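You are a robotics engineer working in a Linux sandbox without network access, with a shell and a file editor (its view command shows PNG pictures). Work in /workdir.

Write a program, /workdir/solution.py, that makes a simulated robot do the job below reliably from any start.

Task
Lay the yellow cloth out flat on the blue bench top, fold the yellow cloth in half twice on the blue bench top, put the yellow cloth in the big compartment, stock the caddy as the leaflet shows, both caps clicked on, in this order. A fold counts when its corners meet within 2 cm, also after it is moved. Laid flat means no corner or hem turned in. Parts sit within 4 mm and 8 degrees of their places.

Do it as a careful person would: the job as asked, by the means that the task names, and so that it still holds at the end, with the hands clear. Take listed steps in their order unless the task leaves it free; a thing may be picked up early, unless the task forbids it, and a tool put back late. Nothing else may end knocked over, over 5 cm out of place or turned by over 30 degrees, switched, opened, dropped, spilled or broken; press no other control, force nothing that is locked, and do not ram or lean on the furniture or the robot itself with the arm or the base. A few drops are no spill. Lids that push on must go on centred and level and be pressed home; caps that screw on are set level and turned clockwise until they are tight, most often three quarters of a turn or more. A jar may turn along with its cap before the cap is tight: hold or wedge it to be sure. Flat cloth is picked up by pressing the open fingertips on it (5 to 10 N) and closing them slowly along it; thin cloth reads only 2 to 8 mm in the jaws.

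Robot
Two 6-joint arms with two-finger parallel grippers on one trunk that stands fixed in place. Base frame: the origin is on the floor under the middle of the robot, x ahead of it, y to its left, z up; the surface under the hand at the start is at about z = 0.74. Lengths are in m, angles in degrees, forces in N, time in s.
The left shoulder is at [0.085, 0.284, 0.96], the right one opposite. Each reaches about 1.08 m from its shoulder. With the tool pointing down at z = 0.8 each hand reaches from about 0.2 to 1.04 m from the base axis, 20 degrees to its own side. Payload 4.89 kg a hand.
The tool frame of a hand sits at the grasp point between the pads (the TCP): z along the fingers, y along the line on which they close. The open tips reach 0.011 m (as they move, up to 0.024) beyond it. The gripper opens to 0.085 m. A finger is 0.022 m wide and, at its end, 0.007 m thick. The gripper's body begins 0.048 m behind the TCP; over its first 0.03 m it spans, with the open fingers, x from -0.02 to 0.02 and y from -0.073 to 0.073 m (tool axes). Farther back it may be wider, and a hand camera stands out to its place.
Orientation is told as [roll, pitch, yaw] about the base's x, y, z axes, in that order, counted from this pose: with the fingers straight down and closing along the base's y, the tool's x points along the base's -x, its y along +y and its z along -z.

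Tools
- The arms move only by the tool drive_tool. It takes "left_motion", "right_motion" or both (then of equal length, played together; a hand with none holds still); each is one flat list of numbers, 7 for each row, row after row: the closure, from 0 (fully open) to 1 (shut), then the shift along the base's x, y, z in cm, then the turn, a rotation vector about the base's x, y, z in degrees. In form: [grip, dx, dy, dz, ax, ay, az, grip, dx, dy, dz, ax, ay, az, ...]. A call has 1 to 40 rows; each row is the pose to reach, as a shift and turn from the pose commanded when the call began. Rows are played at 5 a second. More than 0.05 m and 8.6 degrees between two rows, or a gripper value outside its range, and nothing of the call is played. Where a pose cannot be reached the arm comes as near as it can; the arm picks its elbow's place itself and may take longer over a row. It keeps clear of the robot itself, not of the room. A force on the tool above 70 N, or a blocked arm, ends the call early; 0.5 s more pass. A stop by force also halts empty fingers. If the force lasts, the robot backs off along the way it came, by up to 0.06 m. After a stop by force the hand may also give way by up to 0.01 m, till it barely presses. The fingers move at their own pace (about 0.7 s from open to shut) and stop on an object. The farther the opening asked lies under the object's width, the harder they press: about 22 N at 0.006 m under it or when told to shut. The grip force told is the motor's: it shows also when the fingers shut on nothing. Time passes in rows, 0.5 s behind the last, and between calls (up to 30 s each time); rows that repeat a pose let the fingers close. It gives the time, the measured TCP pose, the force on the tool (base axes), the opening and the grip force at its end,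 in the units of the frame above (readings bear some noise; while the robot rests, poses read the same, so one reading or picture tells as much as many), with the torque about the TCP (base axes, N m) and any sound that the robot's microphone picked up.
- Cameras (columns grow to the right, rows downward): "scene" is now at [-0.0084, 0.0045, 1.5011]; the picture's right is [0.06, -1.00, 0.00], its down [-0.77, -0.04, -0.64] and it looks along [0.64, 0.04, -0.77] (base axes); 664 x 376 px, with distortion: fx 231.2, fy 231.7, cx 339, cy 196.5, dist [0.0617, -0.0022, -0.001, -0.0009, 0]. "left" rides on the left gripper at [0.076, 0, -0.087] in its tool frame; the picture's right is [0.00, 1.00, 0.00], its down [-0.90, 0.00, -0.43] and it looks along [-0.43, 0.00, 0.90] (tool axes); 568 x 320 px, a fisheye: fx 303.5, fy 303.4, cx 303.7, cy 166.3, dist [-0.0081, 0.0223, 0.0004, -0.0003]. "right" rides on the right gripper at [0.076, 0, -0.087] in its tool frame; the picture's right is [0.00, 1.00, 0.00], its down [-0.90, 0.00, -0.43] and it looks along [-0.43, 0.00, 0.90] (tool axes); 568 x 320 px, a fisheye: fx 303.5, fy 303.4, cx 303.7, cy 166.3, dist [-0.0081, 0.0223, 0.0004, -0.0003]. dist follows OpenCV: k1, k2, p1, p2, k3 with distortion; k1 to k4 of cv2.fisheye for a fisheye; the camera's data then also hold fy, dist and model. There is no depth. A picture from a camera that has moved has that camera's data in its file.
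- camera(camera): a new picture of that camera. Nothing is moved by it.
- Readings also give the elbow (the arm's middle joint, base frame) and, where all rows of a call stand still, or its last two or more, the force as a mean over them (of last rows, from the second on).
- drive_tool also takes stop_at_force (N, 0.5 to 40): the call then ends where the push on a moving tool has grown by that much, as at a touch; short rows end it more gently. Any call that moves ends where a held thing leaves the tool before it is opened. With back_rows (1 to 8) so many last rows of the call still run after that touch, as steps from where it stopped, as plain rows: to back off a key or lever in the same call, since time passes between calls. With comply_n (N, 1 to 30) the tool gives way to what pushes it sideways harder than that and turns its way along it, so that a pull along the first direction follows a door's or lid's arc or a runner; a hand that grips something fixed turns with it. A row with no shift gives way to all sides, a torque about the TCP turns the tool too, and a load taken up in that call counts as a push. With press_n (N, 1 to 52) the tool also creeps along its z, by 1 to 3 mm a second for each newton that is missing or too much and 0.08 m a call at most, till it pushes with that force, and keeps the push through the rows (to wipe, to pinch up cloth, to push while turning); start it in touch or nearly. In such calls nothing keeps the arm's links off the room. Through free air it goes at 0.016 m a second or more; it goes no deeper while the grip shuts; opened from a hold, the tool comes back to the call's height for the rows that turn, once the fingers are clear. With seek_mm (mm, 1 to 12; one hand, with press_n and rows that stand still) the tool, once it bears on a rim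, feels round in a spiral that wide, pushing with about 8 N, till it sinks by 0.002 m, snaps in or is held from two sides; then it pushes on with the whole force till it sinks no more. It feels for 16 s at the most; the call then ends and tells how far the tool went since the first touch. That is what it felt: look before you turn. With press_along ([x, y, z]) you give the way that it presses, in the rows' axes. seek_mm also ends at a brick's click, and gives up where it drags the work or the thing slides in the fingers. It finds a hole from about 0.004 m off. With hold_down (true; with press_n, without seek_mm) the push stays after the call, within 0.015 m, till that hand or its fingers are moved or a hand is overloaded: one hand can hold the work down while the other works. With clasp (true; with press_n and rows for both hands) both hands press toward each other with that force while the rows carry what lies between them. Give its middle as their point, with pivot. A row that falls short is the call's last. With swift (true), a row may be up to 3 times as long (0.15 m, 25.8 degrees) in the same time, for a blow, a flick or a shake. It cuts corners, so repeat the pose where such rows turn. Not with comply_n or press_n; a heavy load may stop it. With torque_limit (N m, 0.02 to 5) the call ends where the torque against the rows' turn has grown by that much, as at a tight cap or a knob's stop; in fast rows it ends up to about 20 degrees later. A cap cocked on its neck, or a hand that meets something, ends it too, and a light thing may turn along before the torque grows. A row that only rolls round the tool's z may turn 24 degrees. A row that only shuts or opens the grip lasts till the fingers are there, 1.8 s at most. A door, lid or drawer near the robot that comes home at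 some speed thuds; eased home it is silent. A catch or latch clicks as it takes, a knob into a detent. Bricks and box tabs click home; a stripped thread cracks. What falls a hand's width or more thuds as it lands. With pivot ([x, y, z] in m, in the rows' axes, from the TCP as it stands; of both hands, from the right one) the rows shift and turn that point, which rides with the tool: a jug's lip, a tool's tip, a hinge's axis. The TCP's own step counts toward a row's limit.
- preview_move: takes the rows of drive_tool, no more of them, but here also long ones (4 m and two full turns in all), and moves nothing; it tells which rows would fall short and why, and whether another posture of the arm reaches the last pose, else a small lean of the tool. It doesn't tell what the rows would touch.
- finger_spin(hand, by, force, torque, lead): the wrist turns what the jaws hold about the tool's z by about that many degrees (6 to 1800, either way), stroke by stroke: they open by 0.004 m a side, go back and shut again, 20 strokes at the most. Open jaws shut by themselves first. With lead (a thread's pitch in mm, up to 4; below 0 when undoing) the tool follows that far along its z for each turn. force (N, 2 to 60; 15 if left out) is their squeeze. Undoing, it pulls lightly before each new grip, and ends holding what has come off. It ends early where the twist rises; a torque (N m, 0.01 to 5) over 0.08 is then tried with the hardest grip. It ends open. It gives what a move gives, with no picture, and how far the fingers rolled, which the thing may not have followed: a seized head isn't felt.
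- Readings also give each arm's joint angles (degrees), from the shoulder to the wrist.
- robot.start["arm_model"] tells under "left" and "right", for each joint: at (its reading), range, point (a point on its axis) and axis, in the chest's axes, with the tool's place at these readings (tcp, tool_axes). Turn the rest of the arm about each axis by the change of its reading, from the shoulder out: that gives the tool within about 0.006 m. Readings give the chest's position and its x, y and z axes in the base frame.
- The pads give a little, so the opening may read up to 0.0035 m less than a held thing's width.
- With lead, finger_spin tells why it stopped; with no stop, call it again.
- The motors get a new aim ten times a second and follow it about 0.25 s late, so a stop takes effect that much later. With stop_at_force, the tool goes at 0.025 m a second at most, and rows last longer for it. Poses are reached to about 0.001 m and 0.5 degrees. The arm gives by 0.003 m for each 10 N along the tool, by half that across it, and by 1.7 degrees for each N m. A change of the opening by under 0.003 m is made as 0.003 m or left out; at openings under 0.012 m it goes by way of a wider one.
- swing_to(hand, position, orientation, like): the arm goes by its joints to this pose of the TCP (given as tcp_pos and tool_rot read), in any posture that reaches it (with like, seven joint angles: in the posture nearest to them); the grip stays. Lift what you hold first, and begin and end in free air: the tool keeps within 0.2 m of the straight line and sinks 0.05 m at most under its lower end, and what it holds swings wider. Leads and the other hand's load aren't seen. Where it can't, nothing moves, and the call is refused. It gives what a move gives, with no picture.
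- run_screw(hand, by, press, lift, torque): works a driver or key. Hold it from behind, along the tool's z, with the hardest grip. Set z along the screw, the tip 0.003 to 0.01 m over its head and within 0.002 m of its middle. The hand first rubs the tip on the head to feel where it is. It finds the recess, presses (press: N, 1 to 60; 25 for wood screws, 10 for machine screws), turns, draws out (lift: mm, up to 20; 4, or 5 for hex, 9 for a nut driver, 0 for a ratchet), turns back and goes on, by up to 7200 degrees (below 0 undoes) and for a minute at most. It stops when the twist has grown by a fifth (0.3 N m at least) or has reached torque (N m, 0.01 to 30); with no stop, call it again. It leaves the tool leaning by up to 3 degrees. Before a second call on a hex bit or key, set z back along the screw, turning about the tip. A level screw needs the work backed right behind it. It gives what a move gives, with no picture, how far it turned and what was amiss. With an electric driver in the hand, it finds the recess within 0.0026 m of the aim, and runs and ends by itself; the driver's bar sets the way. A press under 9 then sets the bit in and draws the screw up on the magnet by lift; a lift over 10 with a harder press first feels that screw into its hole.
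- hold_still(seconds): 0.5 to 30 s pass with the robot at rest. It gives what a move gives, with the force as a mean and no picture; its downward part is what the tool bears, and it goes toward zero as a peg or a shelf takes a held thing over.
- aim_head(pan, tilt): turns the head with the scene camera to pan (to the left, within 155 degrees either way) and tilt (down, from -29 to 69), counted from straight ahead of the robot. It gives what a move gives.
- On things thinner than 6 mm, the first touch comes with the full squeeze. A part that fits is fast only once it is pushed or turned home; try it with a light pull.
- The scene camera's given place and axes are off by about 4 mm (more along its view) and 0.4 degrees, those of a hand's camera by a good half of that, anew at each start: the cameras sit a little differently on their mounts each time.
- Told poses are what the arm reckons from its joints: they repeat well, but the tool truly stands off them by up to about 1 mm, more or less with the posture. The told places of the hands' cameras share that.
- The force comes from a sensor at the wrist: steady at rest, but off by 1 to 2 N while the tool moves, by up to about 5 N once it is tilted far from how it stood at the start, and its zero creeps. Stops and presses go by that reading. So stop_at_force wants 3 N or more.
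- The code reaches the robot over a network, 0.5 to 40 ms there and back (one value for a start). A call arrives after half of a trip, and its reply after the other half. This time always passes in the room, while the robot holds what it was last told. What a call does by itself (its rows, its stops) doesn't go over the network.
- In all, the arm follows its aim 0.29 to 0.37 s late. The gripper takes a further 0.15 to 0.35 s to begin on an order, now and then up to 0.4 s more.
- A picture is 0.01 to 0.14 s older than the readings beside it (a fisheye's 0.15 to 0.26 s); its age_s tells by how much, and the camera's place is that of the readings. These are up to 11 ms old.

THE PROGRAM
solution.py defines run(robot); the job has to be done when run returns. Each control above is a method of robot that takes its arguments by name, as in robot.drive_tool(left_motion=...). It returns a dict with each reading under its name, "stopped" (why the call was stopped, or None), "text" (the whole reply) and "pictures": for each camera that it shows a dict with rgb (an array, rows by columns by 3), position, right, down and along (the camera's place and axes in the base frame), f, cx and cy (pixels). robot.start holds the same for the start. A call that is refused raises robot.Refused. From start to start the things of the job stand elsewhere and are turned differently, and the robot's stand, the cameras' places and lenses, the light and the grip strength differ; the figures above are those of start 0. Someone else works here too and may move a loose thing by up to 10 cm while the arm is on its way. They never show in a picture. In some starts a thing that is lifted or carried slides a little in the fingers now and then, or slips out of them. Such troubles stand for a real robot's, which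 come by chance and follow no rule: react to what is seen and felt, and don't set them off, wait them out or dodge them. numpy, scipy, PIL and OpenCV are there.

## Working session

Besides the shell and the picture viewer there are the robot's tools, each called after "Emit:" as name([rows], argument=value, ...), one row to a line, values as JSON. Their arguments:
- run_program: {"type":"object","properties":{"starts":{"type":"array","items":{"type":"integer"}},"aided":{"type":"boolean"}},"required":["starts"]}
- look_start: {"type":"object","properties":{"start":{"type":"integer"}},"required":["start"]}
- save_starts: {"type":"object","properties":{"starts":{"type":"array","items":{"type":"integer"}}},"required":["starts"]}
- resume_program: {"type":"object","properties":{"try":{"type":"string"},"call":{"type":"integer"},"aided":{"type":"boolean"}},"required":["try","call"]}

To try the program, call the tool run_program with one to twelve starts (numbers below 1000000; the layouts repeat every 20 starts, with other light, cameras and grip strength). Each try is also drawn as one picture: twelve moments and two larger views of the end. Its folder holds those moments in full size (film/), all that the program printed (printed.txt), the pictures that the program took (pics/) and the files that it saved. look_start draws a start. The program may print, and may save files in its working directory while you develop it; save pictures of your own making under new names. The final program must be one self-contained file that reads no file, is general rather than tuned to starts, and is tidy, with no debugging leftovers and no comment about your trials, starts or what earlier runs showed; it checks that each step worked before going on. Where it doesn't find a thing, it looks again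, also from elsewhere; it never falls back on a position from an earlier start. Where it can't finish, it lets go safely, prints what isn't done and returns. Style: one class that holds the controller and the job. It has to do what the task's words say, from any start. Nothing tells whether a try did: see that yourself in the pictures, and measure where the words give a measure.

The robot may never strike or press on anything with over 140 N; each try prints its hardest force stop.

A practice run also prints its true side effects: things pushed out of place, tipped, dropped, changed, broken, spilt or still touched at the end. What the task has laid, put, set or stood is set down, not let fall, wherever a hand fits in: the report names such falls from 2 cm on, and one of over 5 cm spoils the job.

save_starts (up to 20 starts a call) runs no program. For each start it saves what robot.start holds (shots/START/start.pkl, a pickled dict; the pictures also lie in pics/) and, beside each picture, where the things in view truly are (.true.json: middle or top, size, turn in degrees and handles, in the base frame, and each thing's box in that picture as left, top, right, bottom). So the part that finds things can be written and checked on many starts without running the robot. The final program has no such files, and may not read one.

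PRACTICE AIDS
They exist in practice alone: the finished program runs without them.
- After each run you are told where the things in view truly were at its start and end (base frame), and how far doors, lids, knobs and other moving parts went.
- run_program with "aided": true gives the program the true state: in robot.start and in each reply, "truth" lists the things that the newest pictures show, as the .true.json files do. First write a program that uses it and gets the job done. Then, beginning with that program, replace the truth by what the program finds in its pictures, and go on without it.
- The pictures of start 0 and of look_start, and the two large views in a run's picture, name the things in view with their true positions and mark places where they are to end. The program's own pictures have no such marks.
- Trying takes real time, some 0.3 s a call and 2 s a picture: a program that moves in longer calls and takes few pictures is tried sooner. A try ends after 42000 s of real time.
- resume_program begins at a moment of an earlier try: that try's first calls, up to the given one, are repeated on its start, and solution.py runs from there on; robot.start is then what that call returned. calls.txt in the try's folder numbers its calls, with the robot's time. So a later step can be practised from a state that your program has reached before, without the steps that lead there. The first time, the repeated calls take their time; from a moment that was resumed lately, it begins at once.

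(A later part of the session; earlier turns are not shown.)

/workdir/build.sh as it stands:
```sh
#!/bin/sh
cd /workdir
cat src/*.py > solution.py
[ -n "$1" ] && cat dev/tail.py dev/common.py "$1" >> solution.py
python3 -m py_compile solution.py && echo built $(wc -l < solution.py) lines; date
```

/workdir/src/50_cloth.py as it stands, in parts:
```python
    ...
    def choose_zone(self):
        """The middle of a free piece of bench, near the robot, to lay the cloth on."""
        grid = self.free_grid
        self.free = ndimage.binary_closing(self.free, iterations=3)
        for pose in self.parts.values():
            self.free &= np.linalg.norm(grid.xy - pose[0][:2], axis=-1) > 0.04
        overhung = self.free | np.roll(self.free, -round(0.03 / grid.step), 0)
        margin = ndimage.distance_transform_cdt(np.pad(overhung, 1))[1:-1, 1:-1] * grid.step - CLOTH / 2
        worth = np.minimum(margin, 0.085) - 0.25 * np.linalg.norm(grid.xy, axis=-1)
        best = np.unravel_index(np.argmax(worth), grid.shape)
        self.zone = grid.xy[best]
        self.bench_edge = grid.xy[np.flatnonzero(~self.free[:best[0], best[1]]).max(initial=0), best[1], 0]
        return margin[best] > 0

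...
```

```bash
cd /workdir; cat src/20_clothvis.py src/60_stock.py src/90_main.py
```

```text
# ---------------------------------------------------------------- seeing the cloth

def yellowness(rgb):
    """Above 0 on yellow, about 0 on grey and below 0 on blue, whatever the brightness."""
    r, g, b = np.moveaxis(rgb, -1, 0)
    return (np.minimum(r, g) - b) / (r + g + b + 30)


def is_bench(rgb):
    r, g, b = np.moveaxis(rgb, -1, 0)
    return ((b - r) / (r + g + b + 30) > 0.055) & (g > r) & (b > 25)


def cloth_mask(rgb, step):
    """The cloth in a picture from above with cells of this size."""
    smooth = cv2.GaussianBlur(rgb, (0, 0), max(0.5, 0.0008 / step))
    yellow = yellowness(smooth)
    hue = smooth[..., 1] / (smooth[..., 0] + 1)
    parts = [m for m in blobs((yellow > 0.17) & (hue > 0.55), 0.0006 / step ** 2) if np.median(hue[m]) > 0.62]
    if not parts:
        return np.zeros(yellow.shape, bool)
    main = max(parts, key=lambda m: m.sum() * min(np.median(hue[m]) - 0.6, 0.1))
    near = grown(main, max(1, 0.003 / step))
    return ndimage.binary_fill_holes(main | (near & (yellow > 0.09)))


def outline(grid, mask):
    """The mask's outer edge, anticlockwise, with a point every millimetre."""
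    found = cv2.findContours(mask.astype(np.uint8), cv2.RETR_EXTERNAL, cv2.CHAIN_APPROX_NONE)[0]
    edge = max(found, key=len)[:, 0, ::-1] * grid.step + grid.corner
    edge = ndimage.gaussian_filter1d(edge, 1.0, axis=0, mode="wrap")
    if np.sum(edge[:, 0] * np.roll(edge[:, 1], -1) - edge[:, 1] * np.roll(edge[:, 0], -1)) < 0:
        edge = edge[::-1]
    edge = np.vstack([edge, edge[:1]])
    run = np.r_[0, np.cumsum(np.linalg.norm(np.diff(edge, axis=0), axis=1))]
    marks = np.arange(0, run[-1], 0.001)
    return np.stack([np.interp(marks, run, edge[:, k]) for k in range(2)], -1)


def fit_line(points):
    """A line through the points: a point on it, its direction (first to last) and the worst miss."""
    middle = points.mean(0)
    direction = np.linalg.eigh((points - middle).T @ (points - middle))[1][:, 1]
    direction = direction * np.sign(direction @ (points[-1] - points[0]) + 1e-12)
    return middle, direction, float(np.abs((points - middle) @ across(direction)).max())


def crossing(p, u, q, v):
    return p + u * ((q - p) @ across(v)) / (u @ across(v) + 1e-12)


def outline_corners(edge, bare):
    """The pointed places of an outline. bare(points) tells where the cloth is seen to end."""
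    count, span = len(edge), 10
    back, forth = unit(np.roll(edge, span, 0) - edge), unit(np.roll(edge, -span, 0) - edge)
    angle = np.degrees(np.arctan2(forth[:, 0] * back[:, 1] - forth[:, 1] * back[:, 0], (back * forth).sum(1))) % 360
    outside = edge + 0.005 * unit((np.roll(edge, -2, 0) - np.roll(edge, 2, 0)) @ [[0, -1], [1, 0]])
    free = bare(outside) > 0.5
    corners = []
    for i in np.flatnonzero((angle < 140) & (angle <= ndimage.minimum_filter1d(angle, 17, mode="wrap"))):
        if free[(i + np.arange(-9, 10)) % count].mean() < 0.75:
            continue
        arms = []
        for side in (1, -1):
            points = edge[(i + side * np.arange(3, min(320, count // 2))) % count]
            length = 9
            while length + 3 < len(points) and fit_line(points[:length + 3])[2] < 0.001 + 0.012 * length / 1000:
                length += 3
            arms.append((*fit_line(points[:min(length, 24)])[:2], (length + 3) / 1000))
        (p, u, long_u), (q, v, long_v) = arms
        opening = math.degrees(math.atan2(across(u) @ v, u @ v)) % 360
        tip = crossing(p, u, q, v) if 25 < opening < 155 else edge[i]
        blunt = float(np.linalg.norm(edge[(i + np.arange(-6, 7)) % count] - tip, axis=1).min())
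        corners.append(SimpleNamespace(
            at=tip if blunt < 0.004 else edge[i], inward=unit(u + v), sides=(u, v), angle=opening, blunt=blunt,
            lengths=(long_u, long_v), height=None))
    return corners


def picture_corners(view, grid):
    """The cloth's mask, where there is none for sure, and its outline's corners, as one picture shows them."""
    mask = cloth_mask(from_above(view, grid), grid.step)
    bare = (read_picture(view.valid, project(view, at_height(grid.xy, BENCH_Z))) > 0.9) & ~mask
    return mask, bare, outline_corners(outline(grid, mask), lambda p: read_map(grid, bare, p)) if mask.any() else []


def sight_lines_meet(first, p, second, q):
    """Where the lines from two cameras to points of the bench come closest, and how close."""
    u, v = unit(xyz(p, BENCH_Z) - first.origin), unit(xyz(q, BENCH_Z) - second.origin)
    s, t = np.linalg.lstsq(np.stack([u, -v], 1), second.origin - first.origin, rcond=None)[0]
    a, b = first.origin + s * u, second.origin + t * v
    return (a + b) / 2, dist(a, b)


def see_cloth(views, centre):
    """The cloth's footprint and pointed places, with their heights, from two pictures."""
    grid = make_grid(centre, 0.3, 0.001)
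    (mask_a, bare_a, corners_a), (mask_b, bare_b, corners_b) = (picture_corners(v, grid) for v in views)
    parts = blobs((mask_a | mask_b) & ~bare_a & ~bare_b, 1500)
    if not parts:
        return None
    pairs = []
    for a, b in itertools.product(corners_a, corners_b):
        point, miss = sight_lines_meet(views[0], a.at, views[1], b.at)
        height = point[2] - BENCH_Z
        if miss < 0.004 and -0.008 < height < 0.06 and a.inward @ b.inward > 0.75:
            pairs.append((miss + 0.05 * abs(height), a, b, point))
    corners, used = [], set()
    for _, a, b, point in sorted(pairs, key=lambda pair: pair[0]):
        if id(a) not in used and id(b) not in used:
            used |= {id(a), id(b)}
            corners.append(SimpleNamespace(at=point[:2], inward=unit(a.inward + b.inward),
                                           odds=true_corner_odds(a, b, point[2] - BENCH_Z)))
    mask, edge = parts[0], outline(grid, parts[0])
    centre = grid.xy[mask].mean(0)
    for angle in range(0, 360, 30):
        tip = edge[np.argmax(edge @ way(angle))]
        if all(dist(tip, corner.at) > 0.03 for corner in corners):
            near = grid.xy[mask & (np.linalg.norm(grid.xy - tip, axis=-1) < 0.03)]
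            corners.append(SimpleNamespace(at=tip, inward=unit(near.mean(0) - tip), odds=0.0))
    return SimpleNamespace(grid=grid, mask=mask, edge=edge, corners=corners, centre=centre, quad=fit_quad(edge),
                           spread=mask.sum() * (grid.step / CLOTH) ** 2)


def true_corner_odds(first, second, height):
    """Near 1 for a pointed place that two pictures show like one of the cloth's own corners, free and flat."""
    angle, blunt = (first.angle + second.angle) / 2, (first.blunt + second.blunt) / 2
    square = math.exp(-((angle - 90) / 22) ** 2 - ((first.angle - second.angle) / 25) ** 2)
    low = 1 / (1 + (max(height - 0.004, 0) / 0.014) ** 2)
    sharp = 1 / (1 + (max(blunt - 0.002, 0) / 0.0015) ** 2)
    roomy = min(1.0, 0.4 + np.maximum(first.lengths, second.lengths).min() / 0.04)
    return square * low * sharp * roomy


def fit_quad(edge):
    """Four straight sides for an outline: their corners, anticlockwise, and how far the outline strays from them."""
    corners = cv2.boxPoints(cv2.minAreaRect(np.float32(1000 * edge))).astype(float) / 1000
    if across(corners[1] - corners[0]) @ (corners[2] - corners[1]) < 0:
        corners = corners[::-1]
    for _ in range(2):
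        lines = []
        for a, b in zip(corners, np.roll(corners, -1, 0)):
            along, inward = seen_from(np.r_[a, heading(b - a)], edge).T
            points = edge[(np.abs(along / dist(a, b) - 0.5) < 0.4) & (np.abs(inward) < 0.03)]
            if len(points) < 0.5 * dist(a, b) / 0.001:
                return None
            lines.append(fit_line(points))
        corners = np.array([crossing(*before[:2], *line[:2]) for before, line in zip(lines[-1:] + lines, lines)])
    return SimpleNamespace(corners=corners, sides=np.linalg.norm(np.roll(corners, -1, 0) - corners, axis=1),
                           wavy=max(line[2] for line in lines),
                           blunt=max(np.linalg.norm(edge - corner, axis=1).min() for corner in corners))


def unevenness(cloth):
    """How far the cloth is from lying flat, with no corner or hem turned in; under 1 it does."""
    quad = cloth.quad
    if quad is None:
        return np.inf
    return max(quad.blunt / 0.0055, quad.wavy / 0.005, np.ptp(quad.sides) / 0.009, (CLOTH - quad.sides.min()) / 0.012)


def runs_along(cloth, a, b):
    """The share of the straight line between two places that follows the cloth's outline."""
    line = np.linspace(a, b, 20)
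    return float((np.linalg.norm(line[:, None] - cloth.edge[::3], axis=-1).min(1) < 0.009).mean())


def has_moved(cloth, view, spot):
    """Tells if a picture shows the cloth's outline near a spot elsewhere than it was."""
    grid = make_grid(spot, 0.08, 0.002)
    top, was = from_above(view, grid, BENCH_Z + 0.003), read_map(cloth.grid, cloth.mask, grid.xy) > 0.5
    return bool(shrunk(np.where(was, is_bench(top), yellowness(top) > 0.17), 3).sum() > 25)

    # ------------------------------------------------------------ looking at the caddy and the parts

    def empty_holes(self):
        return [name for name in HOLES if name not in self.stocked]

    def view_from(self, hand, spot, height, yaw=0.0):
        """A picture with the hand upright, so high over the bench that a spot shows above the fingertips."""
        pos = xyz(spot + way(yaw) * (0.076 - 0.17 * (height + 0.087)), BENCH_Z + height)
        self.travel({hand: (pos, within_reach(hand, pos, yawed(yaw)), 0.0)}, 0.94)
        return self.look(hand)

    def find_caddy(self):
        """Look for the caddy with the head, then with the left hand, and measure it from close by."""
        spots = [(x, y) for x in (0.55, 0.75) for y in (0.15, 0.4, -0.1)]
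        rough = self.caddy if self.caddy is not None else spot_caddy(self.look("scene"), (0.65, 0.1), (0.35, 0.6))
        for spot in ([] if rough is None else [placed(rough, INSERT_AT)]) + spots:
            view = self.view_from("left", np.array(spot), 0.3)
            rough = spot_caddy(view, spot, 0.25)
            if rough is None:
                continue
            view = self.view_from("left", placed(rough, INSERT_AT), 0.22)
            frame, _, share = fit_caddy([view], rough, self.empty_holes(), 0.008)
            if share > 0.4:
                self.caddy = frame
                return True
        return False

    def calibrate(self, hand, stands):
        """Learn how a hand's camera sits, from pictures of the insert's holes at several (height, yaw)."""
        views = [self.view_from(hand, placed(self.caddy, INSERT_AT), *stand) for stand in stands]
        frame, trim, share = fit_caddy(views, self.caddy, self.empty_holes(), 0.008, calibrate=True)
        if share > 0.6:
            self.trim[hand] = self.trim[hand] + trim
            if hand == "left":
                self.caddy = frame
                self.white = np.median([insert_colour(trimmed(view, trim), frame) for view in views], 0)
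        return share > 0.6

    def far_side(self):
        """The direction across the caddy that leads away from the robot."""
        side = way(self.caddy[2] + 90)
        return side * np.sign(side @ self.caddy[:2])

    def floor_at(self, spot):
        """The height of what a part would stand on."""
        for frame, middle, half, z in ((self.caddy, INSERT_AT, INSERT_HALF, INSERT_TOP),
                                       (self.caddy, (0, 0), CADDY_HALF, CADDY_FLOOR + 0.008),
                                       (self.tray, (0, 0), TRAY_HALF, TRAY_FLOOR)):
            if frame is not None and (np.abs(seen_from(frame, spot) - middle) < half).all():
                return z
        return BENCH_Z

    def locate(self, name, views, grid):
        """The likeliest pose of a part that doesn't clash with the others, and its likeness."""
        part = PARTS[name]

        def fits(height, count, fit):
            spots = colour_peaks(views, part.colour, grid, TRAY_FLOOR + height, radius_at(part, part.mark), count)
            found = [fit(spot, self.floor_at(spot)) for spot in spots]
            return [(pose, score) for pose, score in found if not any(
                dist(middle_of(part, pose)[:2], middle_of(PARTS[other], known)[:2]) < 0.4 * (part.width + PARTS[other].width)
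                for other, known in self.parts.items())]

        found = fits(part.mark, 8, lambda spot, z: settle(views, part, (xyz(spot, z), UP), 0.004 + part.width / 3))
        best = max([score for _, score in found], default=0)
        if best < (0.65 if name in CAP_SEATS else 0.42):
            lying = fits(part.width / 2, 4, lambda spot, z: settle_lying(views, part, spot, z))
            found += [(pose, score) for pose, score in lying if score > 0.42]
        return max(found, key=lambda fit: fit[1], default=(None, 0))

    def find_parts(self, names):
        """Look along the front of the caddy for these parts, then round it; tells if all were found."""
        far, middle = self.far_side(), self.caddy[:2]
        front = middle - 0.19 * far
        rounds = [[(front + across(far) * aside - far * back, height) for aside, back, height in stands] for stands in (
            ((-0.19, 0.03, 0.24), (-0.06, 0.06, 0.24), (0.06, 0.02, 0.24), (0.19, 0.06, 0.24)),
            ((0.3, 0.04, 0.3), (0.12, 0.09, 0.2), (0.0, -0.03, 0.2), (-0.12, 0.09, 0.2), (-0.3, 0.04, 0.3)),
            ((-0.35, -0.17, 0.3), (-0.15, -0.13, 0.3), (0.0, -0.17, 0.3), (0.15, -0.13, 0.3), (0.35, -0.17, 0.3)))]
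        for name in names:
            self.parts.pop(name, None)
        views = []
        for stands in rounds:
            views += [study(self.view_from("left", *stand), self.white) for stand in stands]
            if len(views) == len(stands) or self.tray is None:
                self.tray = spot_tray(views, front)
            grid = make_grid(np.mean([spot for spot, _ in stands], 0), (0.2, 0.52), 0.003)
            for name in sorted(set(names) - set(self.parts), key=lambda name: (PARTS[name].colour == "white", name)):
                pose, score = self.locate(name, views, grid)
                if score > 0.33:
                    self.parts[name] = pose
            if set(names) <= set(self.parts):
                return True
        return False

    def measure(self, name, pose, reach, view=None, **options):
        """A part's pose in the left camera's picture, within a reach of where it should be; None if it isn't there."""
        view = view or study(self.look("left"), self.white)
        pose, score = settle([view], PARTS[name], pose, reach, **options)
        return pose if score > 0.24 else None

    def obstacles(self, *ignored):
        """Points on the parts, the tray, the caddy and the leaflet that stands behind it."""
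        points = [mantle(PARTS[name], pose, np.linspace(0, PARTS[name].height, 12), 16)[0].reshape(-1, 3)
                  for name, pose in self.parts.items() if name not in ignored]
        points += [at_height(placed(self.caddy, rectangle(CADDY_HALF)), z) for z in (CADDY_RIM, CADDY_RIM - 0.015)]
        points += [at_height(placed(self.caddy, make_grid(INSERT_AT, INSERT_HALF, 0.012).xy.reshape(-1, 2)), INSERT_TOP)]
        if self.tray is not None:
            points += [at_height(placed(self.tray, rectangle(np.subtract(TRAY_HALF, wall))), TRAY_RIM) for wall in (0, 0.003)]
        far = self.far_side()
        points += [[xyz(self.caddy[:2] + far * (0.12 + 0.37 * up) + across(far) * aside, BENCH_Z + up)
                    for up in np.arange(0.09, 0.28, 0.02) for aside in np.arange(-0.3, 0.31, 0.02)]]
        return np.vstack(points)

    # ------------------------------------------------------------ stocking the caddy

    def best_pose(self, choices, opening, floor, obstacles):
        """Of (cost, positions, rotation) for the left hand, the one that has the most room for the least cost."""
        obstacles = obstacles[np.linalg.norm(obstacles[:, :2] - choices[0][1][0][:2], axis=1) < 0.35]
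        best = (-np.inf, None, None)
        for cost, places, rot in sorted(choices, key=lambda choice: choice[0]):
            if best[0] > 0.012 - cost:
                break
            room = min(hand_clearance(obstacles, pos, rot, opening) for pos in places)
            worth = min(room, 0.004) + min(room, 0.012) / 1.5 - cost
            worth -= 10 * max(floor + 0.0015 - hand_points(places[0], rot, opening)[:, 2].min(), 0)
            worth -= max(0.02 - arm_slack("left", xyz(places[-1], 0.96), rot), 0)
            best = max(best, (worth, places, rot), key=lambda choice: choice[0])
        return best[1:]

    def choose_grasp(self, name):
        """The left hand's pose for taking a part: upright from any side, or leaning over the top of a lying one."""
        part, (foot, axis) = PARTS[name], self.parts[name]
        if axis[2] > 0.7:
            turns = [(2e-5 * abs(yaw), yawed(yaw) * pitched(part.lean)) for yaw in range(-100, 101, 10)]
        else:
            turns = [(1e-4 * (60 - lean), yawed(heading(axis)) * pitched(lean)) for lean in (60, 50, 40)]
        grip = foot + part.grip * axis
        choices = [(cost + 0.2 * abs(aside) + 0.3 * less,
                    [grip + rot.apply([aside, 0, tip_reach(part.width) - part.depth + less])], rot)
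                   for cost, rot in turns for aside in (0, -0.005, 0.005)
                   for less in np.arange(0, 0.0061 if axis[2] > 0.7 else 0.0141, 0.002)]
        return self.best_pose(choices, part.width + 0.011, self.floor_at(foot[:2]), self.obstacles(name))

    def holds(self, name):
        return abs(self.gap("left") - PARTS[name].width + PARTS[name].squeeze / 2) < PARTS[name].squeeze / 2 + 0.003 and (
            self.reading["left_grasp_force"] > 2)

    def pick_up(self, name):
        """Take a part with the left hand; gives its pose in the hand's axes, or None."""
        part, opening = PARTS[name], closure(PARTS[name].width + 0.011)
        for _ in range(3):
            planned = self.parts[name]
            (pos,), rot = self.choose_grasp(name)
            top = max(planned[0][2] + part.height * planned[1][2], planned[0][2] + part.width / 2)
            above = (top + 0.015 - hand_points(pos, rot, part.width)[:, 2].min()) * UP
            self.travel({"left": (pos + above, rot, opening)}, 0.91)
            pose = self.measure(name, planned, 0.025)
            if pose is None:
                break
            self.parts[name] = pose
            if dist(pose[0], planned[0]) > 0.005:
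                continue
            pos = pos + pose[0] - planned[0]
            down = self.follow({"left": (pos + 0.9 * above,)}, {"left": (pos,)}, step=0.005, stop_at_force=6)
            close_by = self.measure(name, pose, 0.012)
            if down and close_by and dist(close_by[0], pose[0]) < 0.003:
                self.follow(*[{"left": (None, None, closure(part.width - part.squeeze))}] * 2)
                pos, rot = self.measured("left")
                if self.holds(name) and self.move("left", pos + 0.02 * UP, step=0.007) and self.holds(name):
                    return rot.inv().apply([(pose[0] + close_by[0]) / 2 - pos, pose[1]])
                self.move("left", grip=opening)
            self.move("left", pos + above, step=0.02)
        self.parts.pop(name)
        return None

    def seat_of(self, name):
        """Where a part's foot belongs, and the height at which it meets its hole or neck."""
        if name in CAP_SEATS:
            base, seat = CAP_SEATS[name]
            return self.parts[base][0] + seat * UP, CADDY_FLOOR + PARTS[base].height
        return xyz(placed(self.caddy, HOLES[name][:2]), CADDY_FLOOR), INSERT_TOP

    def carry_over(self, name, hold, seat, rim):
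        """Take the held part, upright and from the roomiest side, to where the camera sees past it to its seat."""
        choices = []
        for yaw in range(-110, 111, 10):
            rot = yawed(yaw) * pitched(-math.degrees(math.atan2(hold[1][0], hold[1][2])))
            home, sight = seat - rot.apply(hold[0]), rot.apply([0.3, 0, -1])
            above = home + (max(rim + 0.05, 0.87) - seat[2]) * UP
            camera = above + rot.apply(CAMERA_AT)
            aside = seat - camera - sight * (rim - camera[2]) / sight[2]
            choices.append((2e-5 * abs(yaw), [home, home + 0.03 * UP, above, above + xyz(aside, 0)], rot))
        places, rot = self.best_pose(choices, PARTS[name].width + 0.011, BENCH_Z,
                                     self.obstacles(name, *CAP_SEATS.get(name, ())))
        return self.travel({"left": (places[-1], rot)}, 0.878 + places[0][2] - seat[2]) and self.holds(name)

    def take_aim(self, name, hold):
        """Measure the held part and its hole or neck in one picture; gives the hold anew, None if the seat is gone."""
        view = study(self.look("left"), self.white)
        if name in CAP_SEATS:
            base = CAP_SEATS[name][0]
            pose = self.measure(base, self.parts[base], 0.005, view, floor=INSERT_TOP)
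            if pose is None:
                return None
            self.parts[base] = pose
        else:
            frame, _, share = fit_caddy([view], self.caddy, self.empty_holes(), 0.003)
            if share < 0.3:
                return None
            self.caddy = frame
        pos, rot = self.measured("left")
        pose = self.measure(name, (pos + rot.apply(hold[0]), UP), 0.006, view, directions=(rot.apply([0, 1, 0]), UP))
        return hold if pose is None else np.array([rot.inv().apply(pose[0] - pos), hold[1]])

    def lower_in(self, name, hold):
        """Lower the held part into its hole or onto its neck, feeling round if it bears on the rim."""
        seat, rim = self.seat_of(name)
        home = seat - self.rot["left"].apply(hold[0])
        ring = [0.0013 * way(angle) for angle in range(0, 360, 60)] + [0.0026 * way(angle) for angle in range(15, 360, 30)]

        def height():
            return self.measured("left")[0][2] - home[2]

        for aside in [np.zeros(2)] + (ring if name in CAP_SEATS else []):
            goal = home + xyz(aside, 0)
            self.follow({"left": (xyz(goal, self.pos["left"][2] + 0.003),)},
                        {"left": (goal + (rim - seat[2] + 0.005) * UP,)}, step=0.015)
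            self.move("left", goal - 0.004 * UP, step=0.003, stop_at_force=5)
            if name not in CAP_SEATS and height() > 0.008 and self.holds(name):
                self.press(["left"], 10, 5, seek_mm=5)
            if not self.holds(name) or height() < (0.0045 if name in CAP_SEATS else 0.008):
                return self.holds(name)
        return False

    def release(self, name):
        part = PARTS[name]
        self.move("left", grip=closure(part.width + 0.011))
        self.move("left", self.pos["left"] + (part.height - part.grip + part.depth + 0.022) * UP, step=0.015)

    def put_back(self, name, hold):
        """Stand the held part where it was taken from."""
        spot = middle_of(PARTS[name], self.parts[name])[:2]
        foot = xyz(spot, self.floor_at(spot))
        if self.carry_over(name, hold, foot, foot[2]):
            home = foot - self.rot["left"].apply(hold[0])
            self.follow({"left": (xyz(home, self.pos["left"][2]),)}, {"left": (home + 0.03 * UP,)}, step=0.02)
            self.move("left", home - 0.006 * UP, step=0.003, stop_at_force=4)
        self.release(name)
        self.parts[name] = foot, UP

    def in_place(self, name, view=None):
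        """Tells if the left camera sees a part standing where it belongs."""
        seat = self.seat_of(name)[0]
        pose = self.measure(name, (seat, UP), 0.008, view, floor=INSERT_TOP)
        if pose is None or dist(pose[0], seat) > 0.0035:
            return False
        self.parts[name] = pose
        return True

    def click_on(self, name):
        """Press on a seated cap with the shut fingertips, harder and harder, till it clicks."""
        clicks = self.clicks
        top = self.parts[name][0] + (PARTS[name].height + TIP) * UP
        self.follow({"left": (top + 0.015 * UP, yawed(yaw_of(self.rot["left"])), 1.0)}, {"left": (None, None, 1.0)})
        self.move("left", top + 0.003 * UP, step=0.004)
        for force in (10, 22, 36, 52, 52):
            if self.clicks == clicks:
                self.press(["left"], force, 6)
        self.move("left", self.pos["left"] + 0.035 * UP, step=0.012)
        return self.clicks > clicks

    def stock(self, name):
        """Bring one part to its place in the caddy; tells if it is there, and clicked on if it is a cap."""
        if name in CAP_SEATS and CAP_SEATS[name][0] not in self.stocked:
            return False
        for _ in range(5):
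            if name not in self.parts and not self.find_parts([name]):
                return False
            hold = self.pick_up(name)
            if hold is None:
                continue
            clicks, aimed = self.clicks, None
            if self.carry_over(name, hold, *self.seat_of(name)):
                aimed = self.take_aim(name, hold)
            if aimed is not None and self.lower_in(name, aimed):
                self.release(name)
                if self.in_place(name):
                    self.stocked.add(name)
                    return name not in CAP_SEATS or self.clicks > clicks or self.click_on(name)
                self.parts.pop(name)
            elif self.holds(name):
                self.put_back(name, hold)
                self.find_caddy()
            else:
                self.release(name)
                self.parts.pop(name)
        return False


def run(robot):
    CaddyJob(robot).run()
```

```bash
cd /workdir; cat dev/tail.py dev/common.py dev/x18.py dev/x14.py dev/x13.py dev/rs.sh dev/fv.py dev/off.py dev/sv.py
```

```text
# ================= DEV ONLY =================
import os, time, sys, pickle, traceback
START = int(os.getcwd().split('start')[-1]) if 'start' in os.getcwd() else 0
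LOG = open('log.txt', 'w', buffering=1) if 'runs' in os.getcwd() else sys.stdout
def log(*a): print(*a, file=LOG)
def f3(v, n=3): return '[' + ' '.join(f'{x:.{n}f}' for x in np.ravel(v)) + ']'
class Proxy:
    def __init__(s, r):
        s.r = r; s.start = r.start; s.Refused = r.Refused; s.n = 0; s.truth = {}; s.keep(r.start); s.t0 = time.time(); s.npic = 0; s.last = None; s.lc = ''; s.show = True
    def keep(s, rep):
        for t in rep.get('truth', []) or []: s.truth[t['name']] = t
    def cloth(s):
        t = s.truth.get('yellow cloth')
        if not t: return ''
        c = np.array(t['own_corners']); c[:, 2] -= 0.74
        return 'cloth ' + ''.join(f3(x * 1000, 0) for x in c) + f" open {t['lies_open']} top {1000*(t['top_z']-.74):.0f}"
    def __getattr__(s, name):
        def call(**kw):
            rep = getattr(s.r, name)(**kw); s.n += 1; s.keep(rep)
            who = sys._getframe(1); names = []
            while who:
                if who.f_code.co_name not in ('drive', 'follow', 'move', 'run', '<module>', 'look', '<listcomp>', '<genexpr>', 'exp', 'g', 'travel', 'carry') and 'solution' in who.f_code.co_filename: names.append(who.f_code.co_name)
                who = who.f_back
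            tag = '<'.join(names[:2])
            if name == 'camera':
                s.npic += 1
                pickle.dump(dict(pic=rep['pictures'][kw['camera']], cam=kw['camera'], truth=dict(s.truth), tag=tag, reading=getattr(s,'last',None)), open(f'p{s.n:03d}.pkl', 'wb'))
                log(f'#{s.n} camera {kw["camera"]} {tag}')
            elif 't' in rep:
                s.last = {k: v for k, v in rep.items() if k not in ('pictures', 'truth', 'text')}
                hs = [h for h in HANDS if h + '_motion' in kw or kw.get('hand') == h] or list(HANDS)
                extra = [f'{k}: {str(v)[:110]}' for k, v in rep.items() if k not in s.start and k not in ('truth', 'pictures') and 'joints allow' not in k and 'mean force' not in k]
                log(f'#{s.n} t{rep["t"]} {tag}', *[f'{h[0].upper()}{f3(rep[h+"_tcp_pos"],4)}{f3(rep[h+"_tool_rot"],0)} F{f3(rep[h+"_wrist_force"],1)} g{1000*rep[h+"_finger_gap"]:.1f}/{rep[h+"_grasp_force"]:.0f}' for h in hs],
                    ('STOP ' + rep['stopped'][:90]) if rep['stopped'] else '', *extra)
                c = s.cloth()
                if c != getattr(s, 'lc', '') and getattr(s,'show',True): log('      ', c)
                s.lc = c
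            return rep
        return call
def run(robot):
    p = Proxy(robot); job = CaddyJob(p)
    try: exp(job, p)
    except Exception: log(traceback.format_exc()); print(traceback.format_exc()[-600:])
    log('wall', round(time.time() - p.t0))
RUN = int(os.path.basename(os.getcwd())[:3]) if 'runs' in os.getcwd() else 0
def corners(p): return np.array(p.truth['yellow cloth']['own_corners'])
def pinch2(j, G, opening, press=7, slow=0, h=0.83):
    j.travel({k:(xyz(at,BENCH_Z+TIP+0.015),yawed(y),closure(opening)) for k,(at,y) in G.items()},h)
    j.follow({k:(xyz(at,BENCH_Z+TIP+0.003-0.011*(opening/0.085)**2.5),) for k,(at,y) in G.items()},step=0.005)
    seq=[opening,opening]+(list(np.arange(opening-slow,0.0135,-slow)) if slow else [])+[0,0]
    j.drive({k:[(closure(o),j.pos[k],j.rot[k]) for o in seq] for k in G},press_n=press)
TN={'tube cap':'swab tube cap'}
def st(p,n):
    t=p.truth.get(TN.get(n,n))
    return f"{n}: {f3(np.array(t['centre'])*1000,0)} z{t['foot_top_z']} tilt {t['tilt']}" if t else n+' ?'
def spy(name, fmt=lambda r: ''):
    f=globals()[name]
    def g(*a,**k):
        t0=time.process_time(); r=f(*a,**k); log('   ..',name,fmt(r),'%.1fs'%(time.process_time()-t0)); return r
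    globals()[name]=g
def spym(j,name,fmt=str):
    f=getattr(j,name)
    def g(*a,**k):
        r=f(*a,**k); log('  >',name,*[x for x in a if isinstance(x,str)],'->',fmt(r)); return r
    setattr(j,name,g)
def spread(p):
    if 'yellow cloth' not in p.truth: return ''
    C=corners(p); D=np.linalg.norm(C[:,None]-C[None],axis=-1); return f3(D[np.triu_indices(4,1)]*1000,0)+' z'+f3((C[:,2]-.74)*1000,0)+' open %.2f'%p.truth['yellow cloth']['lies_open']
def near(p,q):
    if 'yellow cloth' not in p.truth: return f3(q*1000,0)
    d=np.linalg.norm(corners(p)[:,:2]-q,axis=1); return 'c%d+%.0f'%(d.argmin(),d.min()*1000)
def watch(j,p):
    def sv(c):
        if c is None: return None
        q=c.quad
        return '%.2f '%c.spread+('' if q is None else f3(q.sides*1000,0)+' wavy %.1f blunt %.1f u %.2f '%(q.wavy*1000,q.blunt*1000,unevenness(c)))+'| '+spread(p)
    spym(j,'survey_cloth',sv)
    spym(j,'choose_pair',lambda r:r and ' '.join(near(p,g[0])+'(%.0f)'%yaw_of(r[1][h]) for h,g in r[0].items())+(' whole' if r[3] else '')+(' far' if r[2][0]>0 else ' near'))
    spym(j,'pinch',lambda r:f'{r} {j.gap("left")*1000:.1f} {j.gap("right")*1000:.1f}')
    spym(j,'pull_taut',lambda r:'%.3f'%dist(j.tip_of('left'),j.tip_of('right')))
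    spym(j,'lay_down',lambda r:f'{r} {j.gap("left")*1000:.1f} {j.gap("right")*1000:.1f}')
    spym(j,'choose_zone',lambda r:f3(j.zone)+' edge %.3f'%j.bench_edge)
    for n in ('shake_out','fold_once','fold_again','stow','lower_in','in_place','click_on','put_back','find_parts','carry_over','calibrate','find_caddy'): spym(j,n)
    for n in ('pick_up','take_aim'): spym(j,n,lambda r:None if r is None else f3(r*1000,1))
    spy('fit_caddy',lambda r:f3(r[0],4)+f3(r[1]*1000,1)+'%.2f'%r[2]); spy('has_moved',str)
    f0=j.iron_hem
    def iron(fw):
        C=corners(p); o=[]
        for h in HANDS:
            t=j.tip_of(h)[:2]; c=C[np.linalg.norm(C[:,:2]-t,axis=1).argmin()]; o.append(f3([(c[:2]-t)@fw*1000,(c[1]-t[1])*SIDE[h]*1000,(c[2]-.74)*1000],0))
        log('  > released',*o,spread(p)); return f0(fw)
    j.iron_hem=iron
def restore(j,run):
    L=open(f'/workdir/runs/{run}/log.txt').read().split('\n'); import re
    fits=[[np.array(x.split(),float) for x in re.findall(r'\[([^\]]*)\]',l)] for l in L if '.. fit_caddy' in l]
    j.caddy=fits[1][0]; j.trim={'left':fits[1][1]/1000,'right':fits[2][1]/1000}
    j.zone=np.array([l for l in L if 'choose_zone' in l][0].split('[')[1].split(']')[0].split(),float); j.free[:]=True; j.bench_edge=p_edge(run)
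def cs(p): return ''.join(f3((c-[0,0,.74])*1000,0) for c in corners(p))
def p_edge(run): return pickle.load(open(f'/workdir/runs/{run}/p034.pkl','rb'))['truth']['blue bench top']['top'][0]-0.4
def exp(j, p):
    p.show=False; restore(j,'021_start%d'%START); watch(j,p)
    j.cloth_at=j.zone,CLOTH
    c=j.survey_cloth(); old=j.lay_down
    def lay(*a,**k):
        log('RES hang',cs(p)); return old(*a,**k)
    j.lay_down=lay
    for step in (j.fold_once,j.fold_again,j.stow):
        ok=step(c); c=j.survey_cloth(); log('RES',ok,cs(p))
        if c is None or c.quad is None: return
def exp(j, p):
    global LAYS; LAYS=9; p.show=False; watch(j,p)
    j.cloth_at=j.search_cloth()
    j.find_caddy(); j.calibrate('left',[(0.18,0),(0.15,-80),(0.15,80),(0.32,0)]); j.find_parts(list(PARTS))
    j.travel({'left':(np.array([0.42,0.62,1.05]),yawed(0))},0.95)
    j.calibrate('right',[(0.18,60),(0.32,0),(0.2,-20)])
    c=j.lay_flat(); log('RES flat',c is not None,spread(p))
    if c is None: return
    for step in (j.fold_once,j.fold_again,j.stow):
        ok=step(c); c=j.survey_cloth(); log('RES',ok,spread(p))
        if c is None or c.quad is None: return
TN={'tube cap':'swab tube cap'}
def st(p,n):
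    t=p.truth.get(TN.get(n,n))
    return f"{n}: {f3(np.array(t['centre'])*1000,0)} z{t['foot_top_z']} tilt {t['tilt']}" if t else n+' ?'
def spy(name, fmt=lambda r: ''):
    f=globals()[name]
    def g(*a,**k):
        t0=time.process_time(); r=f(*a,**k); log('   ..',name,fmt(r),'%.1fs'%(time.process_time()-t0)); return r
    globals()[name]=g
def spym(j,name,fmt=str):
    f=getattr(j,name)
    def g(*a,**k):
        r=f(*a,**k); log('  >',name,*[x for x in a if isinstance(x,str)],'->',fmt(r)); return r
    setattr(j,name,g)
def exp(j, p):
    p.show=False
    spy('fit_caddy',lambda r:f3(r[0],4)+f3(r[1]*1000,1)+'%.2f'%r[2]); spy('settle',lambda r:f3(r[0][0],4)+f3(r[0][1],2)+'%.2f'%r[1])
    for n in ('lower_in','in_place','click_on','put_back','find_parts','carry_over'): spym(j,n)
    for n in ('pick_up','take_aim'): spym(j,n,lambda r:None if r is None else f3(r*1000,1))
    j.travel({'right':(np.array([0.45,-0.4,1.05]),yawed(0))},1.02)
    log('RES caddy',j.find_caddy(),j.calibrate('left',[(0.18,0),(0.15,-80),(0.15,80),(0.32,0)]))
    log('RES parts',j.find_parts(list(PARTS)))
    for n in PARTS:
        ok=j.stock(n); log('RES',ok,st(p,n))
    v=j.view_from('left',placed(j.caddy,INSERT_AT),0.25)
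#!/bin/sh
# summary of runs: rs.sh 020 [pattern]
for r in /workdir/runs/$1_*; do echo "== $(basename $r)"; grep -E "${2:-RES|  > |wall|Error|STOP}" $r/log.txt | grep -v -E "(carry_over|in_place|lower_in|click_on|calibrate [a-z]*|find_caddy|find_parts) .*True|pull_taut.*STOP" | sed 's/  > //; s/survey_cloth ->/S/; s/choose_pair ->/P/' | cut -c1-${3:-125}; done
# fv.py RUNGLOB... : survey pictures after each RES with true corners
exec(open('/workdir/dev/off.py').read())
rows=[]; S=int(os.environ.get('S',230)); H=float(os.environ.get('H',0.115))
for d in sorted(sum([glob.glob(f'/workdir/runs/{a}*') for a in sys.argv[1:]],[])):
    run=os.path.basename(d); last=None; row=[]
    for l in open(d+'/log.txt'):
        if 'camera right' in l and 'view_cloth' in l: last=int(l.split()[0][1:])
        if '> survey_cloth' in l and last:
            v=load(run,last); t=v.truth['yellow cloth']; last0=last; last=None
            if t['lies_open']>0.4 or 'RES flat' not in open(d+'/log.txt').read().split(f'#{last0} ')[0] and run[:3] in os.environ.get('FULL',''): continue
            C=np.array(t['own_corners']); g=make_grid(t['centre'][:2],H,2*H/S); im=bgr(from_above(v,g,C[:,2].mean())[::-1,::-1]); px=lambda p:tuple(int(x) for x in (np.array(g.shape)-1-(np.array(p[:2])-g.corner)/g.step)[::-1])
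            for k,p in enumerate(C): cv2.putText(im,str(k),px(p),0,0.4,(0,0,255),1); cv2.circle(im,px(p),1,(0,0,255),-1)
            cv2.putText(im,f'{run[:3]}/{run[9:]} #{last0} {1000*np.linalg.norm(C[:,None]-C[None],axis=-1).max():.0f}',(2,12),0,0.45,(255,255,255),1); row.append(im)
    rows+=row
n=int(os.environ.get('N',6)); rows+=[rows[0]*0]*(-len(rows)%n)
cv2.imwrite('/workdir/tmp/a.png',np.vstack([np.hstack(rows[i:i+n]) for i in range(0,len(rows),n)]))
import sys,glob,pickle,os,importlib.util,numpy as np,cv2
sys.path.insert(0,'/workdir/dev')
from mont import mont
src=''.join(open(f).read() for f in sorted(glob.glob('/workdir/src/*.py')))
exec(compile(src,'src','exec'))
def load(run,n):
    d=pickle.load(open(f'/workdir/runs/{run}/p{n:03d}.pkl','rb')); v=make_view(d['pic']); v.truth=d['truth']; v.reading=d['reading']; v.tag=d['tag']; v.cam=d['cam']; return v
def nums(run): return [int(os.path.basename(f)[1:-4]) for f in sorted(glob.glob(f'/workdir/runs/{run}/p[0-9]*.pkl'))]
def bgr(a): return np.ascontiguousarray(np.clip(a,0,255).astype(np.uint8)[...,::-1])
def f3(v,n=3): return '['+' '.join(f'{x:.{n}f}' for x in np.ravel(v))+']'
TN={'tube cap':'swab tube cap'}
def true_pose(v,name):
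    t=v.truth.get(TN.get(name,name))
    if t is None or t['tilt']>5: return None
    return xyz(t['centre'],t['foot_top_z'][0]),UP
RUNS18=sorted(os.path.basename(d) for d in glob.glob('/workdir/runs/018_*'))
SPOTS=np.array([(0.1,0.03),(0.1,0.0),(0.1,0.06),(0.1,-0.025),(0.06,-0.035),(0.14,-0.035),(0.06,0.028),(0.14,0.028)])
_W={}
def prep(run,n):
    if run not in _W:
        V=[load(run,k) for k in ((2,4,6,8) if run<'019' else [n for n in nums(run)[:14] if 'calibrate' in load(run,n).tag and load(run,n).cam=='left'])]
        f,trim,_=fit_caddy(V,spot_caddy(V[1],(0.62,0.15),0.3),list(HOLES),0.008,True)
        _W[run]=(f,trim,np.median([[np.median(read_picture(v.rgb[...,k],project(trimmed(v,trim),np.insert(placed(f,SPOTS),2,INSERT_TOP,1)))) for k in range(3)] for v in V],0))
    f,trim,white=_W[run]; v=trimmed(load(run,n),trim); r=v.reading
    v.pos,v.rot,v.gap=np.array(r['left_tcp_pos']),Rotation.from_euler('xyz',r['left_tool_rot'],degrees=True),r['left_finger_gap']
    v.valid=np.float32(~finger_shadow(v,v.pos,v.rot,v.gap))
    return study(v,white)
# sv.py RUNPREFIX [maxcols] [starts...] : montage of survey pictures, one row a start
exec(open('/workdir/dev/off.py').read())
pre=sys.argv[1]; M=int(sys.argv[2]) if len(sys.argv)>2 else 8; rows=[]; S=int(os.environ.get('S',190))
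for d in sorted(glob.glob(f'/workdir/runs/{pre}_*')):
    run=os.path.basename(d)
    if len(sys.argv)>3 and run.split('start')[1] not in sys.argv[3:]: continue
    L=open(d+'/log.txt').read().split('\n'); row=[]; last=None
    for l in L:
        if 'camera right' in l and 'view_cloth' in l: last=int(l.split()[0][1:])
        if '> survey_cloth' in l and last:
            v=load(run,last); m=cloth_mask(from_above(v,make_grid(v.origin,0.45,0.004)),0.004); P=make_grid(v.origin,0.45,0.004).xy[m]
            cen=(P.min(0)+P.max(0))/2 if len(P) else v.origin; half=0.21
            g=make_grid(cen,half,2*half/S); im=bgr(from_above(v,g)[::-1,::-1]); px=lambda p:tuple(int(x) for x in (np.array(g.shape)-1-(np.array(p[:2])-g.corner)/g.step)[::-1])
            t=v.truth.get('yellow cloth')
            for k,p in enumerate(t['own_corners'] if t else []): cv2.putText(im,str(k),px(p),0,0.4,(0,0,255),1); cv2.circle(im,px(p),2,(0,0,255),-1)
            cv2.putText(im,run[9:]+f' #{last}',(2,12),0,0.45,(255,255,255),1); row.append(im); last=None
    if row: row=row[:M]; rows.append(np.hstack(row+[row[0]*0]*(M-len(row))))
cv2.imwrite('/workdir/tmp/a.png',np.vstack(rows))
```

```bash
cd /workdir; python3 - <<'E'
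import re
s=open('src/50_cloth.py').read()
s=s.replace("self.bench_edge = grid.xy[np.flatnonzero(~self.free[:best[0], best[1]]).max(initial=0), best[1], 0]","self.bench_edge = grid.xy[np.flatnonzero(~self.free[:best[0], best[1]]).max(initial=0), best[1], 0] + 0.014")
open('src/50_cloth.py','w').write(s)
s=open('dev/common.py').read()
s=s.replace("['top'][0]-0.4","['top'][0]-0.392")
open('dev/common.py','w').write(s)
E
./build.sh dev/x18.py
```

```text
built 1636 lines
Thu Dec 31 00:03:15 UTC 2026
```

Emit:
resume_program(try="021_start43", call=83, aided=true)

```text
start 43: the program ran to its end; ended at 302 s after 53 calls; force stops 0; side effects: none; picture: runs/027_start43/film.png
truly, at the start (base frame, m): yellow cloth middle [0.514, -0.145, 0.759], its own corners [[0.399, -0.161, 0.741], [0.497, -0.142, 0.741], [0.591, -0.063, 0.741], [0.504, -0.207, 0.764]], 20% lying open; blue bench top top [0.68, 0.27, 0.74], turned -90.0 degrees; big compartment top [0.546, 0.278, 0.748], turned -92.0 degrees; cleaning caddy middle [0.544, 0.219, 0.756], turned -92.0 degrees; spray bottle middle [0.341, 0.397, 0.79], turned -166.0 degrees; dust puffer middle [0.35, 0.241, 0.8], turned -92.0 degrees; gel pot middle [0.344, 0.053, 0.766], turned -92.0 degrees; key brush middle [0.348, 0.189, 0.785], turned -92.0 degrees; swab tube middle [0.347, 0.147, 0.783], turned -92.0 degrees; spray cap middle [0.354, 0.349, 0.756], turned -92.0 degrees; swab tube cap middle [0.346, 0.106, 0.752], turned -92.0 degrees; caddy leaflet middle [0.777, 0.234, 0.873], turned -86.0 degrees
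truly, at the end (base frame, m): yellow cloth middle [0.558, 0.287, 0.754], its own corners [[0.476, 0.232, 0.749], [0.483, 0.226, 0.755], [0.471, 0.239, 0.755], [0.472, 0.24, 0.751]], 25% lying open; blue bench top top [0.68, 0.27, 0.74], turned -90.0 degrees; big compartment top [0.546, 0.278, 0.748], turned -92.0 degrees; cleaning caddy middle [0.544, 0.219, 0.756], turned -92.0 degrees; spray bottle middle [0.341, 0.397, 0.79], turned -166.0 degrees; dust puffer middle [0.35, 0.241, 0.8], turned -92.0 degrees; gel pot middle [0.344, 0.053, 0.766], turned -92.0 degrees; key brush middle [0.348, 0.189, 0.785], turned -92.0 degrees; swab tube middle [0.347, 0.147, 0.783], turned -92.0 degrees; spray cap middle [0.354, 0.349, 0.756], turned -92.0 degrees; swab tube cap middle [0.346, 0.106, 0.752], turned -92.0 degrees; caddy leaflet middle [0.777, 0.234, 0.873], turned -86.0 degrees; stock tray middle [0.349, 0.199, 0.746], turned -92.0 degrees; orange staff t-shirt middle [0.677, 0.897, 0.788], its own corners (two of the hem, then the upper outer ends) [[0.686, 0.803, 0.748], [0.658, 0.907, 0.746], [0.807, 0.817, 0.756], [0.618, 0.828, 0.745]], the middle of its top edge [0.71, 1.008, 0.748], 12% lying open; wash basket middle [0.7, 0.905, 0.775], turned -90.0 degrees
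```

```bash
cd /workdir; dev/rs.sh 027 '' 200; S=300 python3 dev/fv.py 027
```

```text
== 027_start43
S 0.99 [292 289 295 295] wavy 1.5 blunt 3.9 u 0.72 | [292 418 297 295 414 293] z[1 1 1 5] open 0.98
pinch -> True 2.4 2.4
RES hang [404 -363 32][403 -67 31][407 -65 35][425 -357 34]
lay_down -> True 2.4 2.4
fold_once -> True
S 0.51 [299 147 296 147] wavy 2.4 blunt 4.9 u 16.87 | [295 297 3 3 293 295] z[3 4 3 1] open 0.53
RES True [366 -363 3][365 -68 4][367 -66 3][366 -361 1]
pinch -> True 6.7 4.0
RES hang [412 -285 48][392 -292 49][393 -292 47][402 -285 46]
lay_down -> True 6.5 4.3
fold_again -> True
S 0.25 [149 147 143 149] wavy 2.6 blunt 5.1 u 12.64 | [11 11 4 2 10 10] z[1 6 4 3] open 0.24
RES True [386 -289 1][377 -293 6][376 -293 4][386 -292 3]
pinch -> True 4.3 4.0
RES hang [439 228 155][429 226 173][430 243 160][440 243 159]
lay_down -> True 4.3 4.0
stow -> True
S 0.26 [160 157 129 163] wavy 5.3 blunt 11.1 u 13.87 | [11 10 9 18 18 4] z[9 15 15 11] open 0.25
RES True [476 232 9][483 226 15][471 239 15][472 240 11]
wall 756
```

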